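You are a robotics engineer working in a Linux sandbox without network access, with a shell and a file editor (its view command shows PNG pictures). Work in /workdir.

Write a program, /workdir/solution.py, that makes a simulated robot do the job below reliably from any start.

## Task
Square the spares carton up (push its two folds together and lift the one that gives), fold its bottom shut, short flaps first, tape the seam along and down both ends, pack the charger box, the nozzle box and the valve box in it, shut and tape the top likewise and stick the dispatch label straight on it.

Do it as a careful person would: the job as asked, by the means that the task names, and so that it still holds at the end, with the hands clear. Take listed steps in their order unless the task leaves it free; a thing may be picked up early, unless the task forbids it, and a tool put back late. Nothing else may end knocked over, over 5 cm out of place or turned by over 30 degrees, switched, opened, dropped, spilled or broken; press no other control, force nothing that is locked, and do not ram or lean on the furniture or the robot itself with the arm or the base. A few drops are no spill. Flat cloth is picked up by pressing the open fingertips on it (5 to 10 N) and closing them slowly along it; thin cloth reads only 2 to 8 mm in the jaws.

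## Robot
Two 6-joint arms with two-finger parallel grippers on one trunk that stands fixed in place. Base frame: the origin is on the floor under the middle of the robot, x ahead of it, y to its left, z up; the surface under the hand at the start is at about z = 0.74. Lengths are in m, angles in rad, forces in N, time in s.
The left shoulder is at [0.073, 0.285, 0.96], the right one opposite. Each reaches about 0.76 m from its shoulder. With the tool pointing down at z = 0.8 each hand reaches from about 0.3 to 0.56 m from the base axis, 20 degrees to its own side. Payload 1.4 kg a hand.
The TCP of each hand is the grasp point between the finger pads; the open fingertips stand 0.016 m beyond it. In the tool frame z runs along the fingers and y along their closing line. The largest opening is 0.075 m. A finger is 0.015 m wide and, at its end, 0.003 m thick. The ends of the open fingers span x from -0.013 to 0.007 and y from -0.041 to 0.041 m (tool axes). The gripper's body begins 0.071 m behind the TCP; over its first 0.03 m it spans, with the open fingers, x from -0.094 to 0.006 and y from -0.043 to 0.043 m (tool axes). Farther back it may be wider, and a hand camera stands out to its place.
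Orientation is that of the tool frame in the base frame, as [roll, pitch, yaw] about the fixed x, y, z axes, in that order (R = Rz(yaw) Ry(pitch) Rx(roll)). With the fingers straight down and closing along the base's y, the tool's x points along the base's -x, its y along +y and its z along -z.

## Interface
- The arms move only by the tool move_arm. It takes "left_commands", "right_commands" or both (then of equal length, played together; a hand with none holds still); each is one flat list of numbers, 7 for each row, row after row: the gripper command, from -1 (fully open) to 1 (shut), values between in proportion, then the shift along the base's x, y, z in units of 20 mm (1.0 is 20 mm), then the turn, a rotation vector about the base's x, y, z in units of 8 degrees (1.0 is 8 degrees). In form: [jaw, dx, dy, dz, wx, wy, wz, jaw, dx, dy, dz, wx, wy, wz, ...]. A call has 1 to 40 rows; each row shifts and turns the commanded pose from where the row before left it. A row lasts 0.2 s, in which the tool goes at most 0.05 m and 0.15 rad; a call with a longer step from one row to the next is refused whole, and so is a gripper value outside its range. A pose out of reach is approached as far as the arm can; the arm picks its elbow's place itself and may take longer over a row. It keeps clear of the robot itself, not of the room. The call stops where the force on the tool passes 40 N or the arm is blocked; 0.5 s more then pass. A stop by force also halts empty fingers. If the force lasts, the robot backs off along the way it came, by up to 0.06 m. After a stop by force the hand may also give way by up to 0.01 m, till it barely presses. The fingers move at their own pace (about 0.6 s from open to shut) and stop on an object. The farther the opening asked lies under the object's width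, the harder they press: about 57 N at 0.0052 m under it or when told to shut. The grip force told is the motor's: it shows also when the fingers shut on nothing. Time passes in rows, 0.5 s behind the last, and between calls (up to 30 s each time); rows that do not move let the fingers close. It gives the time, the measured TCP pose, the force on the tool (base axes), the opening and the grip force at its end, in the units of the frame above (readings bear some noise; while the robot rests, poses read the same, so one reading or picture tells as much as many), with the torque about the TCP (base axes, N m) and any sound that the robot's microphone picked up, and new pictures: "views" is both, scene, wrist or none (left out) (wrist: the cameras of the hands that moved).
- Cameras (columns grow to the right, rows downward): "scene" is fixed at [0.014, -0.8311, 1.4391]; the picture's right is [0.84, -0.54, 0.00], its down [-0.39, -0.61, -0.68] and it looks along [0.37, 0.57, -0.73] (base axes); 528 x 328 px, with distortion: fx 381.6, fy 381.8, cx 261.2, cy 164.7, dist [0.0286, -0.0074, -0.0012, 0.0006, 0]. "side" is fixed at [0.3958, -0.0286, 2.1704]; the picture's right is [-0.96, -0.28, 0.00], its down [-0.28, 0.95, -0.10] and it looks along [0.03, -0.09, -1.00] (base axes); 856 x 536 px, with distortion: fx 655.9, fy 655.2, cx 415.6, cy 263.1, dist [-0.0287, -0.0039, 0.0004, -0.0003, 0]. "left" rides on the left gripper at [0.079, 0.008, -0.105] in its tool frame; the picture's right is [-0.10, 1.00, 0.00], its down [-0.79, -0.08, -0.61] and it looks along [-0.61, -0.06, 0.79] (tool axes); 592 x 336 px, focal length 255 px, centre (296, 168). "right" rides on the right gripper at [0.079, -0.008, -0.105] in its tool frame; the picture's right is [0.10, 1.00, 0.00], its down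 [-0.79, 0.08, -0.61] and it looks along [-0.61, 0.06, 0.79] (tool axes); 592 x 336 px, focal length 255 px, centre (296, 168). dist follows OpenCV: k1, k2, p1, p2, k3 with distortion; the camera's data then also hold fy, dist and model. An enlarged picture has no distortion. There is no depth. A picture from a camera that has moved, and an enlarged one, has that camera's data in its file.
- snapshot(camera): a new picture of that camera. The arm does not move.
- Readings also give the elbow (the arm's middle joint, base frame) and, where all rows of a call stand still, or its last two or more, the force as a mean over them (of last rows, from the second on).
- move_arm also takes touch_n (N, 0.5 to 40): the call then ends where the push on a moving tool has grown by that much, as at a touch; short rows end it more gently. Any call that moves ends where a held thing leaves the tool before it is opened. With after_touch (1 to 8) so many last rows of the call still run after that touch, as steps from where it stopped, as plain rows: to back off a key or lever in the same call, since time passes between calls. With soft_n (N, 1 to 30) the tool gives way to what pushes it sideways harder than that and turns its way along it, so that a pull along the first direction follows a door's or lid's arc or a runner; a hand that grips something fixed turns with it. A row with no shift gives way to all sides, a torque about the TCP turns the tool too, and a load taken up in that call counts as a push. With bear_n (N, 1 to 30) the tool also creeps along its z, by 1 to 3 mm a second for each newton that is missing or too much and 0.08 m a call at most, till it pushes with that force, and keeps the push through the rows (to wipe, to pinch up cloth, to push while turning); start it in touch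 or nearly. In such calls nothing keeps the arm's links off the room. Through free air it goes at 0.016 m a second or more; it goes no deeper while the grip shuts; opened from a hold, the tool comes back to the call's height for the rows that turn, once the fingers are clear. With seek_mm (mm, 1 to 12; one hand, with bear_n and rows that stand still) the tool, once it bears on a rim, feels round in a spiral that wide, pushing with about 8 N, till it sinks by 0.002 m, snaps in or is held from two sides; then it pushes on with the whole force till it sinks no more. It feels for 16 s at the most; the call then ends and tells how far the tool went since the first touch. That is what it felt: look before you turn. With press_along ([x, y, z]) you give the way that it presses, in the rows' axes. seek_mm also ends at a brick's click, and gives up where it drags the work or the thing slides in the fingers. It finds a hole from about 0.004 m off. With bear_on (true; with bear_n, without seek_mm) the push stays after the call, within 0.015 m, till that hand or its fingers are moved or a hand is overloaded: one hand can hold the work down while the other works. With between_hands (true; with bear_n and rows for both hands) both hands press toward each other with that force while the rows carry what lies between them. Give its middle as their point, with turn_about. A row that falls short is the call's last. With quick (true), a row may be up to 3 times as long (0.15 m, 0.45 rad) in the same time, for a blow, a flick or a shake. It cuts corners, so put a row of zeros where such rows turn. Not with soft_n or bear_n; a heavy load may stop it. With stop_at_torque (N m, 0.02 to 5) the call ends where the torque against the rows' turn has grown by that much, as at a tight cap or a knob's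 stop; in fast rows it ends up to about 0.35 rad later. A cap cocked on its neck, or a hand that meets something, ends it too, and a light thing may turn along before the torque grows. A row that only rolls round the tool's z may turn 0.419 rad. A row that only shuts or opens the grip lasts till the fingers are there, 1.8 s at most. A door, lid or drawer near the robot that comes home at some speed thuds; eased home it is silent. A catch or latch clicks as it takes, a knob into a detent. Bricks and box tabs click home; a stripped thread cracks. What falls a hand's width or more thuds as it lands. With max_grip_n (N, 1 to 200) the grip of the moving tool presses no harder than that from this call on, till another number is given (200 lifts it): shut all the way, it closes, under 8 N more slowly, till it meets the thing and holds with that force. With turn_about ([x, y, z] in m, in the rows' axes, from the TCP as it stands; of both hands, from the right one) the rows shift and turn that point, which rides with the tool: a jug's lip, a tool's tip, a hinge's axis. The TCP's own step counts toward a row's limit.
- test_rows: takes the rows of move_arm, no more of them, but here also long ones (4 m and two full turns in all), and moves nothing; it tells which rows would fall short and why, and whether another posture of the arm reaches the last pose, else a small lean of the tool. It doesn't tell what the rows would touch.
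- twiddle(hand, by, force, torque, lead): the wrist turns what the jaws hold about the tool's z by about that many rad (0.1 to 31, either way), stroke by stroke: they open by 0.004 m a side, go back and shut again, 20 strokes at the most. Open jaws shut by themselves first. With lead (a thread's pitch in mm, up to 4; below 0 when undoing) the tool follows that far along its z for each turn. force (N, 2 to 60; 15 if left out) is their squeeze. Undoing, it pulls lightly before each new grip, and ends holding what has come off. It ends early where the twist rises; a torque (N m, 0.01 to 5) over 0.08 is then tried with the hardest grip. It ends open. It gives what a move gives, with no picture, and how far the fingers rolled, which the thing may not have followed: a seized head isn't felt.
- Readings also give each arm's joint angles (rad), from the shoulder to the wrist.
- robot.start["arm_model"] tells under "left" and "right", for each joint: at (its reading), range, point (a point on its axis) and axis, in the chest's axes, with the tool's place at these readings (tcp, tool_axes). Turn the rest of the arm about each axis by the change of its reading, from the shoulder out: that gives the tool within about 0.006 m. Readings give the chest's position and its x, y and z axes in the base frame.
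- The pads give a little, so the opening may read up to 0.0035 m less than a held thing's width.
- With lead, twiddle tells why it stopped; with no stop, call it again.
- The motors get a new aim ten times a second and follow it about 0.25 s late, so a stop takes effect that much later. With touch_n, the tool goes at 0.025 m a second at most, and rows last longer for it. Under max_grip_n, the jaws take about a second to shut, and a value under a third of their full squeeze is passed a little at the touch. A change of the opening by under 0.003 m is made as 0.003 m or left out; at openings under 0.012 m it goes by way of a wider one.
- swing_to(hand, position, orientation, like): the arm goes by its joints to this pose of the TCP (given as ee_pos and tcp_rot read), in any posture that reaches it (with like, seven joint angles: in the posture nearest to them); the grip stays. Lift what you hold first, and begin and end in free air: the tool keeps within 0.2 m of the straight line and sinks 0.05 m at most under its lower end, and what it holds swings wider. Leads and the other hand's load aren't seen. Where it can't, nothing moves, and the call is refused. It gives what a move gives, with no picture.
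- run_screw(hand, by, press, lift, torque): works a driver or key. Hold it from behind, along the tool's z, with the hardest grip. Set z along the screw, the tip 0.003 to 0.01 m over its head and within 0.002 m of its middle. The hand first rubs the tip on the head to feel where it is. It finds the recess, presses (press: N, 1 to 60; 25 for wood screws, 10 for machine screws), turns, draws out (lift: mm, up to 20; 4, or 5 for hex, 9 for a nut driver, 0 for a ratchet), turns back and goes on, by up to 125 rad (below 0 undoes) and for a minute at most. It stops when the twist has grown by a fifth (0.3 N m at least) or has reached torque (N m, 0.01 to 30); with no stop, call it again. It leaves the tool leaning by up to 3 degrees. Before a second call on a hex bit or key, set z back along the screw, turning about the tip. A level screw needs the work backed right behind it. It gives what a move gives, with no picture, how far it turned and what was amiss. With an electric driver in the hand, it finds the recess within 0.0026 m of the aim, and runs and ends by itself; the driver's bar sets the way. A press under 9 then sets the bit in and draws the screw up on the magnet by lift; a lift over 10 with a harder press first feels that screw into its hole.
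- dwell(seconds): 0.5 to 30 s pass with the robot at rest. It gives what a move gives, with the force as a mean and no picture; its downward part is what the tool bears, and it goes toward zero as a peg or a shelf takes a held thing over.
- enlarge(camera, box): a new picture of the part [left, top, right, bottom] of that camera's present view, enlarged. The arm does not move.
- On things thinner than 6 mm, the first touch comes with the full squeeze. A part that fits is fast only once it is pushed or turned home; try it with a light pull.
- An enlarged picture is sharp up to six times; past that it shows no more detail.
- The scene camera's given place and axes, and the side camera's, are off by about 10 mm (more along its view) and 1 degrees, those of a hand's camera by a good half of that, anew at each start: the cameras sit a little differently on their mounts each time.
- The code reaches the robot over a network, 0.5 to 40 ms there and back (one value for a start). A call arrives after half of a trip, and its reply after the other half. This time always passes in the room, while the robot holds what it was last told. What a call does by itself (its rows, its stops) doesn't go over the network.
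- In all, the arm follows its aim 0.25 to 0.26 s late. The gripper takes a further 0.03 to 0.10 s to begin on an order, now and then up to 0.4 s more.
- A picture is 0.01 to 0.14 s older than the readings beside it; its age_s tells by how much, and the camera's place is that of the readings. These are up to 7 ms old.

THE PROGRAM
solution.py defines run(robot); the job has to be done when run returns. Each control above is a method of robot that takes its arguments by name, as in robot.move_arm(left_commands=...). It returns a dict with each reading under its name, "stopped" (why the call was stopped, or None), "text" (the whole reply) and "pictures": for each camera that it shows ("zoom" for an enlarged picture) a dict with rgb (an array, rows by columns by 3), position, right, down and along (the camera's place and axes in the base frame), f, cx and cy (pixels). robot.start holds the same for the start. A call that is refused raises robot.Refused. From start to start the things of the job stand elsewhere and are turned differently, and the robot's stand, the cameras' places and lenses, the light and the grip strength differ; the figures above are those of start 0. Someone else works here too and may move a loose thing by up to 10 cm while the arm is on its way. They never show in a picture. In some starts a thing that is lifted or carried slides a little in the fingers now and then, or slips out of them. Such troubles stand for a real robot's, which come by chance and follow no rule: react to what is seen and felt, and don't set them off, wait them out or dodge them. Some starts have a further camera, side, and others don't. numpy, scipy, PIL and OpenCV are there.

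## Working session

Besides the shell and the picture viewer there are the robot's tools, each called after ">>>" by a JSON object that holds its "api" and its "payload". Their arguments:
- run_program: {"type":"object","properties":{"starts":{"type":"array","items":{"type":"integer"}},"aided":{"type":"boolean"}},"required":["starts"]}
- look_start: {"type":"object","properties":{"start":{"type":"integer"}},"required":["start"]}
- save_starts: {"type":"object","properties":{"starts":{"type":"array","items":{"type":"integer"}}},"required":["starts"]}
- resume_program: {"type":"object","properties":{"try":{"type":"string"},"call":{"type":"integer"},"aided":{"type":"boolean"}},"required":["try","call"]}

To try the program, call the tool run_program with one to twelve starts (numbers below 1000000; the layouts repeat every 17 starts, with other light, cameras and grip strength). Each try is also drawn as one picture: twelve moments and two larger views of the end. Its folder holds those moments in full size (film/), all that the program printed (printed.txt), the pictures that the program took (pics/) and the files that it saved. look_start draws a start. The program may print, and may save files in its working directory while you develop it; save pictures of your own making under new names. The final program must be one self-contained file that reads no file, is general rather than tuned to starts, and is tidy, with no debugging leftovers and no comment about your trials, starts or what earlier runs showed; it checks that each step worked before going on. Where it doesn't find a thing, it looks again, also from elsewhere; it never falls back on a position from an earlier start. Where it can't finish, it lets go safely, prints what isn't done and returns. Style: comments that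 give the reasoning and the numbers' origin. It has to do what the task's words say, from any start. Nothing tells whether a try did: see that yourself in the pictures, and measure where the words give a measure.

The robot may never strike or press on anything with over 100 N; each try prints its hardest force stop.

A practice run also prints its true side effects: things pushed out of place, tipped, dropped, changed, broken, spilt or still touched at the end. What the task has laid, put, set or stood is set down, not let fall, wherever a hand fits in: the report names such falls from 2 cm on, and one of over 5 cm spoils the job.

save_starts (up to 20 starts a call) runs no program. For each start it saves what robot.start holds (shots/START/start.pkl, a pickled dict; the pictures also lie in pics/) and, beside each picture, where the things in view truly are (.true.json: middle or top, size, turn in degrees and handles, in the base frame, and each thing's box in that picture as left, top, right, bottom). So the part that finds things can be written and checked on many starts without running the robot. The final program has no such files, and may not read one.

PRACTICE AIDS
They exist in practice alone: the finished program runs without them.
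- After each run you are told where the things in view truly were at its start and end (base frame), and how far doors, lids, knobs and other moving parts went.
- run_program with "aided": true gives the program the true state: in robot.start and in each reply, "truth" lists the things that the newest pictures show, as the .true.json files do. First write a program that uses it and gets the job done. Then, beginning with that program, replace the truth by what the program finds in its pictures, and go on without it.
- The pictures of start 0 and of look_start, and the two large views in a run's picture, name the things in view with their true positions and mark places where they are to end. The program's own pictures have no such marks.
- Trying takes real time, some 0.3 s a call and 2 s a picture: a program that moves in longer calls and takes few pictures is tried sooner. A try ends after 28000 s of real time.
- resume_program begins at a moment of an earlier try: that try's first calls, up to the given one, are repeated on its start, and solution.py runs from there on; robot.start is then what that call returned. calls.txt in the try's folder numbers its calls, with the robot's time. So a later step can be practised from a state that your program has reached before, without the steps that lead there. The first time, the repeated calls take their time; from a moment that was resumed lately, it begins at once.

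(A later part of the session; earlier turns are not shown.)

```bash
cd /workdir && wc -l src/*.py && ls runs | tail -8
```

```text
   117 src/a_base.py
   447 src/b_arm.py
   265 src/c_vision.py
   168 src/d_things.py
   363 src/e_look.py
   284 src/f_square.py
   232 src/g_flaps.py
   255 src/h_tape.py
   220 src/i_pack.py
   197 src/j_label.py
   117 src/z_job.py
  2665 total
082_start14
083_start14
084_start0
084_start2
084_start3
084_start6
084_start7
084_start8
```

```bash
cd /workdir && cat src/a_base.py src/b_arm.py
```

```text
import re
from collections import Counter
from contextlib import suppress
from itertools import product

import cv2
import numpy as np
from scipy.ndimage import map_coordinates
from scipy.spatial import ConvexHull
from scipy.spatial.transform import Rotation

X, Y, Z = np.eye(3)
TABLE = 0.74                    # height of the work surface; the arms are calibrated against it
HANDS = ("left", "right")


class Trouble(Exception):
    """A step did not work out."""


# ---------------------------------------------------------------------------------------------
# Small geometry. Lengths are in m; angles are in degrees, except joint angles and rotation vectors.
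# ---------------------------------------------------------------------------------------------

def vec(*values):
    return np.array(values, float)


def norm(v):
    return np.linalg.norm(v, axis=-1)


def unit(v):
    return np.asarray(v, float) / norm(v)[..., None]


def sin(degrees):
    return np.sin(np.radians(degrees))


def cos(degrees):
    return np.cos(np.radians(degrees))


def wrap(degrees, period=360):
    return (degrees + period / 2) % period - period / 2


def bearing(v):
    return np.degrees(np.arctan2(v[1], v[0]))


def heading(yaw):
    return vec(cos(yaw), sin(yaw), 0)


def spin(axis, radians):
    """Rotation matrices about a unit axis, for one angle or an array of them."""
    x, y, z = axis
    k = np.array([[0, -z, y], [z, 0, -x], [-y, x, 0]])
    a = np.asarray(radians, float)[..., None, None]
    return np.eye(3) + np.sin(a) * k + (1 - np.cos(a)) * (k @ k)


def turn(axis, degrees):
    return spin(unit(axis), np.radians(degrees))


def rotvec(R):
    return Rotation.from_matrix(R).as_rotvec()


def matrix(v):
    return Rotation.from_rotvec(v).as_matrix()


def frame(z, x):
    """Axes (as columns) with this z, and x as near as can be to the one given."""
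    z = unit(z)
    x = unit(x - z * (x @ z))
    return np.column_stack([x, np.cross(z, x), z])


def beads(a, b, ra, rb, n):
    """A row of n spheres [x, y, z, radius] from a to b."""
    return np.linspace([*a, ra], [*b, rb], n)


SIGNS = np.array([[i, j, k] for i in (-1, 1) for j in (-1, 1) for k in (-1, 1)])


class Block:
    """An oriented box: an obstacle for the planner, and a part of a model for the cameras."""

    def __init__(self, centre, axes, size):
        self.centre, self.axes, self.half = np.asarray(centre, float), axes, np.asarray(size, float) / 2

    def corners(self):
        return self.centre + (SIGNS * self.half) @ self.axes.T

    def gap(self, spheres):
        d = np.abs((spheres[..., :3] - self.centre) @ self.axes) - self.half
        return norm(np.maximum(d, 0)) + np.minimum(d.max(-1), 0) - spheres[..., 3]

    def hides(self, eye, points):
        """Which points lie behind the block, seen from the eye."""
        start, rays = (eye - self.centre) @ self.axes, (points - eye) @ self.axes + 1e-9
        a, b = (-self.half - start) / rays, (self.half - start) / rays
        return np.maximum(np.minimum(a, b).max(-1), 0) < np.minimum(np.maximum(a, b).min(-1), 0.98)

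    def spheres(self, radius):
        """Spheres that fill the block, for when a hand carries it."""
        reach = np.maximum(self.half - 0.7 * radius, 0)
        grid = np.meshgrid(*[np.linspace(-r, r, int(np.ceil(1.4 * r / radius)) + 1) for r in reach])
        points = self.centre + np.stack(grid, -1).reshape(-1, 3) @ self.axes.T
        return np.c_[points, np.full(len(points), radius)]


# ---------------------------------------------------------------------------------------------
# The arms
# ---------------------------------------------------------------------------------------------

# Joint ranges and link lengths as robot.start["arm_model"] gives them (its third joint is a dummy).
RANGE = np.array([[-2.583, 3.019], [-1.535, 2.059], [0.035, 3.054], [-1.535, 1.535], [0.035, 3.106], [-2.059, 2.059]])
MOUNT, SHOULDER, UPPER, FORE, WRIST, HAND = vec(0.06, 0.3, 0.96), 0.02, 0.264, vec(0.245, 0, 0.06), 0.074, vec(0.1663, 0, -0.044)
TOOL_AXES = np.column_stack([-Z, Y, X])
TIP = 0.016                     # the fingertips stand this far beyond the TCP
OPEN = 0.075
MARGIN = 0.03                   # free moves keep this far from everything; the tool strays by half as much
# Each joint acts as a spring with dry friction: it stops short of its aim by LAG (rad) and gives
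# way by torque / STIFFNESS. Both follow from commanded against measured angles.
LAG = vec(0.006, 0.013, 0.013, 0.017, 0.017, 0.016)
STIFFNESS = vec(80, 80, 80, 10, 10, 10)
STRAIN = 0.085                  # a tool that stays 0.1 m behind its command counts as blocked
# Spread of what the readings do not show: the arm's mounting (shift, tilt), the zeros of its
# joints, and its camera's mounting (shift, tilt). These 18 numbers are found anew at each start.
ERROR_SPREAD = np.repeat([0.007, 0.02, 0.03, 0.03, 0.005, 0.01], 3)


def hand_spheres(opening):
    """The hand in tool axes: two wedge-shaped fingers, the body, and the camera on its stalk."""
    rows = []
    for s in (1, -1):
        y = s * opening / 2
        rows += [beads((-0.003, y + s * 0.002, 0.010), (-0.004, y + s * 0.011, -0.06), 0.008, 0.013, 6),
                 beads((-0.02, y + s * 0.005, -0.005), (-0.078, y + s * 0.011, -0.065), 0.007, 0.013, 5),
                 beads((-0.025, y + s * 0.008, -0.035), (-0.04, y + s * 0.011, -0.06), 0.012, 0.016, 2)]
    rows += [beads((x, -0.04, -0.088), (x, 0.04, -0.088), 0.021, 0.021, 3) for x in (-0.075, -0.044, -0.012)]
    rows += [beads((-0.044, 0, -0.12), (-0.044, 0, -0.166), 0.038, 0.04, 3),
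             beads((0.01, 0, -0.112), (0.06, 0, -0.112), 0.01, 0.01, 4), [[0.087, 0, -0.112, 0.026]]]
    return np.vstack(rows)


class Way:
    """A waypoint: the TCP's true pose, the jaws' opening (None keeps it) and the force to push with."""

    def __init__(self, p, R, jaw=None, push=(0, 0, 0)):
        self.p, self.R, self.jaw, self.push = np.asarray(p, float), R, jaw, np.asarray(push, float)

    def shifted(self, by, jaw=None):
        return Way(self.p + by, self.R, self.jaw if jaw is None else jaw)

    def back(self, distance, jaw=None):
        return self.shifted(-self.R[:, 2] * distance, jaw)


def tip_at(point, R, jaw=None, push=(0, 0, 0)):
    return Way(point - R[:, 2] * TIP, R, jaw, push)


def pointing(toward, tilt, roll=0):
    """Tool axes with the fingers tilted from straight down toward a bearing. At roll 0 the camera is on the low side."""
    return frame(heading(toward) * sin(tilt) - Z * cos(tilt), -heading(toward) * cos(tilt) - Z * sin(tilt)) @ turn(Z, roll)


def new_grasp(at, tool):
    """A grasp: the TCP's place and the tool's axes in the held thing's axes, and how far that has since slid and turned."""
    return dict(at=at, tool=tool, slid=np.zeros(3), turned=np.zeros(3))


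def held(grasp):
    """The held thing's origin and axes, in tool axes."""
    axes = matrix(grasp["turned"]) @ grasp["tool"].T
    return grasp["slid"] - axes @ grasp["at"], axes


def holding(grasp, origin, axes, jaw=0, push=(0, 0, 0)):
    """The hand's waypoint for this pose of the held thing."""
    held_origin, held_axes = held(grasp)
    R = axes @ held_axes.T
    return Way(origin - R @ held_origin, R, jaw, push)


class Arm:
    """Kinematics of one arm, and what is known of its state."""

    def __init__(self, name):
        self.name = name
        self.side = 1 if name == "right" else -1
        self.mount = MOUNT * vec(1, -self.side, 1)
        self.error = np.zeros(18)
        self.q = self.aim = self.command = None     # measured joints, wanted joints, last commanded pose
        self.width = self.jaw = OPEN                # measured and wanted opening
        self.drift = np.zeros(6)                    # which way each joint last went, -1 to 1
        self.bias = np.zeros(6)                     # what is left of the joints' lag, near one pose
        self.push, self.unsure = np.zeros(3), False     # unsure: the command is only an estimate
        self.let_go()

    def let_go(self):
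        """Forget the held thing: its spheres, its weight (N) and middle, and the point that pushes (tool axes)."""
        self.cargo, self.weight, self.weight_at, self.point = np.zeros((0, 4)), 0.0, np.zeros(3), Z * TIP

    def holds(self):
        return self.width > self.jaw + 0.0012

    def chain(self, q):
        """TCP, tool axes, and the joints' places and axes as the readings have them; q may be a stack.
        After the joints' places come the forearm's bend and the fifth joint's motor, which stands out from the wrist."""
        s = self.side
        q = np.moveaxis(np.asarray(q, float), -1, 0)
        R1 = spin(Z, s * q[0])
        R2, R3, R4 = (R1 @ spin(Y, a) for a in np.cumsum([q[1], q[2] - np.pi / 2, q[3]], axis=0))
        R5 = R4 @ spin(Z, -s * (q[4] - np.pi / 2))
        R6 = R5 @ spin(X, s * q[5])
        shoulder = self.mount + R1[..., 0] * SHOULDER
        elbow = shoulder + R2[..., 2] * UPPER
        wrist = elbow + R3 @ FORE
        knuckle = wrist + R4[..., 0] * WRIST
        places = np.stack([self.mount + 0 * elbow, shoulder, elbow, wrist, knuckle, knuckle, elbow + R3 @ vec(0.05, 0, 0.05), knuckle + R4[..., 2] * 0.06], -2)
        axes = np.stack([s * R1[..., 2], R1[..., 1], R1[..., 1], R1[..., 1], -s * R4[..., 2], s * R5[..., 0]], -2)
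        return knuckle + R6 @ HAND, R6 @ TOOL_AXES, places, axes

    def solve(self, p, R):
        """Inverse of chain (elbow up): the joint angles, and how much reach is to spare."""
        s, fore = self.side, norm(FORE)
        knuckle = p - R @ TOOL_AXES.T @ HAND - self.mount
        pan = np.arctan2(knuckle[1], knuckle[0])
        R6 = spin(Z, -pan) @ R @ TOOL_AXES.T
        pitch = (np.arctan2(-R6[2, 0], R6[0, 0]) + 2) % (2 * np.pi) - 2
        yaw = np.arcsin(np.clip(R6[1, 0], -1, 1))
        rest = spin(Z, -yaw) @ spin(Y, -pitch) @ R6
        out, up = norm(knuckle[:2]) - SHOULDER - WRIST * np.cos(pitch), knuckle[2] + WRIST * np.sin(pitch)
        span = np.hypot(out, up)
        bend = np.arccos(np.clip((span ** 2 - UPPER ** 2 - fore ** 2) / (2 * UPPER * fore), -1, 1))
        q2 = np.arctan2(out, up) - np.arctan2(fore * np.sin(bend), UPPER + fore * np.cos(bend))
        q3 = bend + np.arctan2(FORE[2], FORE[0])
        q = vec(s * pan, q2, q3, pitch - q2 - q3 + np.pi / 2, np.pi / 2 - s * yaw, s * np.arctan2(rest[2, 1], rest[1, 1]))
        return q, UPPER + fore - span

    def true(self, q=None, error=None):
        """Where the TCP, the tool axes and the joints truly are at these readings."""
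        e = self.error if error is None else error
        p, R, places, _ = self.chain((self.q if q is None else q) + e[6:12])
        tilt, origin = matrix(e[3:6]), self.mount + e[:3]
        return origin + (p - self.mount) @ tilt.T, tilt @ R, origin + (places - self.mount) @ tilt.T

    def joints(self, way):
        """The readings at which the TCP is truly at way, and the reach to spare."""
        tilt = matrix(self.error[3:6])
        q, spare = self.solve(self.mount + (way.p - self.mount - self.error[:3]) @ tilt, tilt.T @ way.R)
        return q - self.error[6:12], spare

    def posture(self, way):
        """The readings for a waypoint. Where a joint would come to its end, the tool turns about its pushing point instead."""
        def solved(turned):
            R = matrix(turned) @ way.R
            return self.joints(Way(way.p + (way.R - R) @ self.point, R))

        turned, keep = np.zeros(3), vec(0.02, 0.02, 0.02, 0.03, 0.13, 0.03)
        for _ in range(5):
            q, spare = solved(turned)
            beyond = q - np.clip(q, RANGE[:, 0] + keep, RANGE[:, 1] - keep)
            if np.abs(beyond).max() < 0.003:
                break
            slopes = np.column_stack([solved(turned + 0.01 * axis)[0] - q for axis in (X, Y, Z)]) / 0.01
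            turned -= np.linalg.lstsq(slopes[beyond != 0], beyond[beyond != 0], rcond=0.1)[0]
        if spare < -0.015 or norm(turned) > 0.4 or np.abs(beyond).max() > 0.05:
            raise Trouble(f"the {self.name} arm cannot reach {np.round(way.p, 2)}")
        return q

    def ease(self, q, spare=1.0):
        """How far (rad) a posture is from the joints' ends; below 0 it cannot be taken.
        Near its ends the fifth joint folds the hand against the wrist, so it keeps 0.25 more."""
        margin = np.minimum(q - RANGE[:, 0], RANGE[:, 1] - q) - vec(0, 0, 0, 0, 0.25, 0)
        return np.minimum(margin.min(-1), 10 * spare)

    def here(self, jaw=None, push=(0, 0, 0)):
        """The pose that the hand was last sent to."""
        return Way(*self.true(self.aim)[:2], jaw, push)

    def spheres(self, q=None, opening=None, laden=True):
        """The arm as spheres: 15 from the shoulder to the wrist, then the hand and what it holds."""
        p, R, places = self.true(q)
        hand = np.vstack([hand_spheres(self.width if opening is None else opening), self.cargo[:None if laden else 0]])
        mix = np.vstack([np.linspace(np.eye(8)[i], np.eye(8)[j], n) for i, j, n in ((1, 2, 5), (6, 3, 7), (4, 7, 3))])
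        radii = np.r_[np.linspace(0.055, 0.05, 5), [0.042] * 9, 0.05, hand[:, 3]]
        centres = np.concatenate([mix @ places, p[..., None, :] + hand[:, :3] @ np.swapaxes(R, -1, -2)], -2)
        return np.concatenate([centres, np.broadcast_to(radii[:, None], centres.shape[:-1] + (1,))], -1)

    def bulk(self, ways):
        """Spheres for each waypoint: of the arm as it stands, and of the posture that is commanded to make it push.
        The robot keeps the commanded postures of its arms apart."""
        q = np.array([self.joints(way)[0] for way in ways])
        pushing = q + [self.levers(posture, self.point) @ way.push / STIFFNESS for posture, way in zip(q, ways)]
        return np.concatenate([self.spheres(q, ways[0].jaw), self.spheres(pushing, ways[0].jaw, False)], -2)

    def levers(self, q, point):
        """Joint torques per newton (6 x 3) for a force at this point of the tool."""
        p, R, places, axes = self.chain(q)
        return np.cross(axes, p + R @ point - places[:6])

    def give(self, q):
        """How far the pushing point gives way for each newton (3 x 3)."""
        levers = self.levers(q, self.point)
        return levers.T @ (levers / STIFFNESS[:, None])

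    def bearable(self, push):
        """The push, cut down to what the soft joints can keep up."""
        return push / max(norm(self.give(self.aim) @ push) / STRAIN, 1)

    def sag(self, q):
        return LAG * self.drift + self.bias + self.levers(q, self.weight_at) @ Z * self.weight / STIFFNESS

    def command_for(self, q, push):
        """The pose to ask for so that the soft joints come to rest at q and push with that force."""
        self.drift = np.clip(self.drift + (q - self.aim) / 0.003, -1, 1)
        self.aim, self.push = q, push
        q = q + self.sag(q) + self.levers(q, self.point) @ push / STIFFNESS
        return self.chain(np.clip(q, RANGE[:, 0] + 0.005, RANGE[:, 1] - 0.005))[:2]

    def felt(self):
        """The force that the tool exerts, from how far the joints stay behind their command."""
        torque = (self.solve(*self.command)[0] - self.q - self.sag(self.q)) * STIFFNESS
        doubt = LAG * STIFFNESS
        return np.linalg.lstsq(self.levers(self.q, self.point) / doubt[:, None], torque / doubt, rcond=None)[0]

    def tip(self, q=None):
        """Where the tool's pushing point is."""
        p, R, _ = self.true(q)
        return p + R @ self.point

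    def miss(self):
        return self.tip() - self.tip(self.aim)


def sphere_gap(a, b):
    """Least gap between each set of spheres in the stack a and the spheres b."""
    square = (a[..., :3] ** 2).sum(-1)[..., None] + (b[..., :3] ** 2).sum(-1)[..., None, :] \
        - 2 * a[..., :3] @ np.swapaxes(b[..., :3], -1, -2)
    return (np.sqrt(np.maximum(square, 0)) - a[..., 3:] - b[..., None, :, 3]).min((-1, -2))


class Rig:
    """Moves both arms along true poses, and finds ways round obstacles."""

    def __init__(self, robot):
        self.robot = robot
        self.arms = {name: Arm(name) for name in HANDS}
        self.heard = ""
        self.random = np.random.default_rng(0)
        self.read(robot.start)
        self.restart()

    def read(self, reply):
        for name, arm in self.arms.items():
            if name + "_ee_pos" in reply:
                R = Rotation.from_euler("xyz", reply[name + "_tcp_rot"]).as_matrix()
                arm.q = arm.solve(np.array(reply[name + "_ee_pos"]), R)[0]
                arm.width = reply[name + "_gripper_width"]

    def restart(self):
        """At the start and after a stop, both hands' commands begin from the measured poses."""
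        for arm in self.arms.values():
            arm.aim, arm.command = arm.q, arm.chain(arm.q)[:2]
            arm.drift, arm.bias, arm.push, arm.unsure = np.zeros(6), np.zeros(6), np.zeros(3), False

    def call(self, control, **arguments):
        try:
            reply = getattr(self.robot, control)(**arguments)
        except self.robot.Refused as refusal:
            raise Trouble(f"{control} was refused: {refusal}")
        self.read(reply)
        self.heard += reply["text"]
        return reply

    def play(self, tracks, **options):
        """Send tracks of (joints, opening, push), one sample for each 0.2 s, as rows of move_arm."""
        count = len(next(iter(tracks.values())))
        rows, pushes = {name: [] for name in tracks}, []
        for i in range(count):
            steps = {}
            for name, track in tracks.items():
                arm = self.arms[name]
                q, arm.jaw, push = track[i]
                before, arm.command = arm.command, arm.command_for(q, push)
                steps[name] = arm.command[0] - before[0], rotvec(arm.command[1] @ before[1].T)
            # A row may go 0.05 m and 0.15 rad; its units are 20 mm and 8 degrees.
            parts = int(max(max(norm(d) / 0.049, norm(r) / 0.148) for d, r in steps.values())) + 1
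            for name, (d, r) in steps.items():
                rows[name] += [[1 - 2 * self.arms[name].jaw / OPEN, *(d / parts / 0.02), *(r / parts / np.radians(8))]] * parts
            pushes += [{name: self.arms[name].push for name in tracks}] * parts
            if i == count - 1 or len(pushes) > 35:
                reply = self.call("move_arm", **{n + "_commands": np.ravel(r).tolist() for n, r in rows.items()}, **options)
                if reply["stopped"]:
                    self.restart()
                    raise Trouble("a move was stopped: " + reply["stopped"])
                short = re.search(r"out of reach[^(]*\(row (\d+)", reply["text"])
                if short:
                    self.fell_short(pushes[int(short[1]) - 1])
                rows, pushes = {name: [] for name in tracks}, []

    def fell_short(self, pushes):
        """A row that falls short is its call's last, and leaves the command about where the arm got to."""
        short = max(norm(self.arms[name].miss()) for name in pushes)
        for name, push in pushes.items():
            arm = self.arms[name]
            arm.aim, arm.unsure = arm.q, True
            arm.command = arm.command_for(arm.q, push)
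        if short > 0.02:
            raise Trouble("an arm fell short")

    def settle(self, name):
        """Rows only shift the command; where that is not known for sure, a swing to the present pose sets it anew."""
        arm = self.arms[name]
        if arm.unsure:
            q = arm.q
            p, R = arm.chain(q + arm.sag(q))[:2]
            with suppress(Trouble):
                self.call("swing_to", hand=name, position=p.tolist(), orientation=Rotation.from_matrix(R).as_euler("xyz").tolist(), like=np.insert(q, 2, 0).tolist())
                arm.aim, arm.command, arm.push, arm.unsure = q, (p, R), np.zeros(3), False

    def move(self, speed=0.1, swivel=35, rate=20, wait=0, **ways):
        """Straight moves through waypoints (left=..., right=...), the hands keeping step with each other."""
        ways = {name: way if isinstance(way, list) else [way] for name, way in ways.items()}
        last = {name: arm.here(arm.jaw, arm.push) for name, arm in self.arms.items()}
        tracks = {name: [] for name in ways}
        for i in range(max(map(len, ways.values()))):
            legs = {name: (last[name], way[min(i, len(way) - 1)]) for name, way in ways.items()}
            seconds = max(max(norm(b.p - a.p) / speed, np.degrees(norm(rotvec(b.R @ a.R.T))) / swivel, norm(b.push - a.push) / rate)
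                          for a, b in legs.values())
            count = int(seconds / 0.2 - 1e-6) + 1
            for name, (a, b) in legs.items():
                arm, jaw = self.arms[name], a.jaw if b.jaw is None else b.jaw
                for f in np.arange(1, count + 1) / count:
                    q = arm.posture(Way(a.p + f * (b.p - a.p), matrix(f * rotvec(b.R @ a.R.T)) @ a.R))
                    tracks[name].append((q, jaw, a.push + f * (b.push - a.push)))
                last[name] = Way(b.p, b.R, jaw, b.push)
        # The spheres are about 10 mm fatter than the arms.
        gap = sphere_gap(*[arm.spheres(np.array([arm.aim] + [q for q, _, _ in tracks.get(name, [])])) for name, arm in self.arms.items()])
        if gap.min() < min(gap[0] - 0.003, -0.012):
            raise Trouble("the arms would meet")
        self.play({name: track + track[-1:] * round(wait / 0.2) for name, track in tracks.items()})

    def grip(self, name, opening, force=200):
        """Work the jaws of a hand that stands still; gives the opening reached."""
        arm = self.arms[name]
        self.play({name: [(arm.aim, opening, arm.push)] * 4}, max_grip_n=force)
        return arm.width

    def trim(self, *names):
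        """Take out what friction has left of the error, before fine work near this pose."""
        for name in names:
            arm = self.arms[name]
            short = arm.aim - arm.q
            # A joint that has to go back must first cross its friction band.
            back = (np.abs(short) > 0.004) & (short * arm.drift < 0)
            arm.drift[back] = np.sign(short[back])
            arm.bias += short * np.where(back, 0.5, 1)
        self.play({name: [(self.arms[name].aim, self.arms[name].jaw, self.arms[name].push)] for name in names})

    def clearance(self, name, q, blocks, opening=None, touched=None):
        """Least gap, for a stack of postures, to the table, the blocks, the arm's own links and the other arm.
        For work on the blocks in touched, the fingers' last 3 cm may touch those and the table, the rest may
        brush them, and the other arm is left out."""
        arm = self.arms[name]
        body = spheres = arm.spheres(q, opening)
        gaps = [block.gap(spheres[..., 3:, :]).min(-1) for block in blocks] + [sphere_gap(spheres[..., 15:, :], spheres[..., :9, :])]
        if touched is None:
            gaps.append(sphere_gap(spheres, self.arms[HANDS[name == "left"]].spheres()))
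        else:
            body = np.delete(spheres, 15 + np.flatnonzero(hand_spheres(0)[:, 2] > TIP - 0.04), axis=-2)
            gaps += [block.gap(body).min(-1) + 0.006 for block in touched]
        return np.min(gaps + [(body[..., 2] - body[..., 3]).min(-1) - TABLE], axis=0)

    def way_out(self, name, q, blocks, opening):
        """A posture with more room that can be reached from q by a short straight shift which comes no nearer to anything."""
        arm = self.arms[name]
        gap, (p, R, _) = self.clearance(name, q, blocks, opening), arm.true(q)
        if gap > MARGIN:
            return q
        shifts = [0.06 * unit(d) for d in [-R[:, 2], *(np.array(list(np.ndindex(3, 3, 3))) - 1)] if d.any()]
        ends, spare = map(np.array, zip(*[arm.joints(Way(p + shift, R)) for shift in shifts]))
        lines = np.linspace(q, ends, 9)[1:]
        gaps = self.clearance(name, lines, blocks, opening)
        merit = np.minimum(gaps, MARGIN + 0.004) + 2 * np.minimum(np.minimum.accumulate(gaps) - gap, 0) - 0.0005 * np.arange(8)[:, None]
        merit = np.where(arm.ease(lines) >= min(arm.ease(q), 0.05), merit, -1) - (spare < 0)
        return lines[np.unravel_index(merit.argmax(), merit.shape)] if merit.max() > gap else q

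    def route(self, name, ends, blocks, opening):
        """Joint postures from one end to the other that keep the margin; nearer only where the ends are, or if there is no other way."""
        arm, margin = self.arms[name], MARGIN
        end_gap = self.clearance(name, ends, blocks, opening)

        def free(a, b):
            q = np.linspace(a, b, int(np.abs(b - a).max() / 0.04) + 2)
            wanted = (end_gap - 0.004 + 0.06 * np.abs(q[:, None] - ends).max(-1)).min(-1)
            return (self.clearance(name, q, blocks, opening) >= np.minimum(wanted, margin)).all()

        if free(*ends):
            return list(ends)
        # Two trees of postures grow from the ends till they meet; then corners are cut.
        trees = [[(q, None)] for q in ends]
        for i in range(2400):
            tree, facing, margin = trees[i % 2], trees[1 - i % 2], MARGIN - 0.01 * (i // 800)
            about = tree[self.random.integers(len(tree))][0] if self.random.random() < 0.5 else ends[i % 2]
            target = np.clip(about + self.random.normal(0, self.random.choice([0.08, 0.2, 0.5, 1.0]), 6), *RANGE.T)
            near = min(tree, key=lambda node: norm(node[0] - target))
            q = near[0] + (target - near[0]) * min(1, 0.6 / norm(target - near[0]))
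            if arm.ease(q) < min(0.1, arm.ease(near[0])) or not free(near[0], q):
                continue
            tree.append((q, near))
            met = min(facing, key=lambda node: norm(node[0] - q))
            if free(q, met[0]):
                break
        else:
            raise Trouble(f"no free way for the {name} arm")
        path = []
        for node in (tree[-1], met)[::1 - 2 * (i % 2)]:
            path.reverse()
            while node:
                path.append(node[0])
                node = node[1]
        for _ in range(60):
            if len(path) > 2:
                i, j = np.sort(self.random.choice(len(path) - 1, 2, replace=False))
                a, b = (path[k] + (path[k + 1] - path[k]) * self.random.random() for k in (i, j))
                if free(a, b):
                    path[i + 1:j + 1] = [a, b]
        return path

    def travel(self, name, goal, blocks, jaw=None, pace=1.0):
        """Go through free air to a waypoint or a posture."""
        arm = self.arms[name]
        self.settle(name)
        if isinstance(goal, Way):
            goal, jaw = arm.posture(goal), goal.jaw if jaw is None else jaw
        jaw = arm.jaw if jaw is None else jaw
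        opening = max(jaw, arm.width)
        ends = np.array([self.way_out(name, q, blocks, opening) for q in (arm.aim, goal)])
        track = []
        # 0.2 m/s and 0.65 rad/s stay within what a row allows; near things it goes at under half of that.
        # The arm trails its command, so it waits at each corner, and takes 0.6 s to come to rest at the end.
        for path, share, rest, width in (([arm.aim, ends[0]], 0.45, 1, arm.jaw), (self.route(name, ends, blocks, opening), pace, 2, jaw), ([ends[1], goal], 0.45, 3, jaw)):
            dense = np.vstack([np.linspace(a, b, 20) for a, b in zip(path, path[1:])])
            p, R = arm.chain(dense)[:2]
            seconds = np.r_[0, np.cumsum(np.maximum(norm(np.diff(p, axis=0)) / 0.2, norm(rotvec(R[1:] @ np.swapaxes(R[:-1], 1, 2))) / 0.65))] / share
            times = np.linspace(0, seconds[-1], int(seconds[-1] / 0.2) + 2)[1:]
            if seconds[-1] > 1e-6:
                track += [(q, width) for q in [*np.column_stack([np.interp(times, seconds, c) for c in dense.T]), *[path[-1]] * rest]]
        arm.bias = np.zeros(6)
        self.play({name: [(q, width, np.zeros(3)) for q, width in track + [(goal, jaw)]]})
        if norm(arm.miss()) > 0.025:
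            arm.unsure = True
            raise Trouble(f"the {name} hand did not arrive")
```

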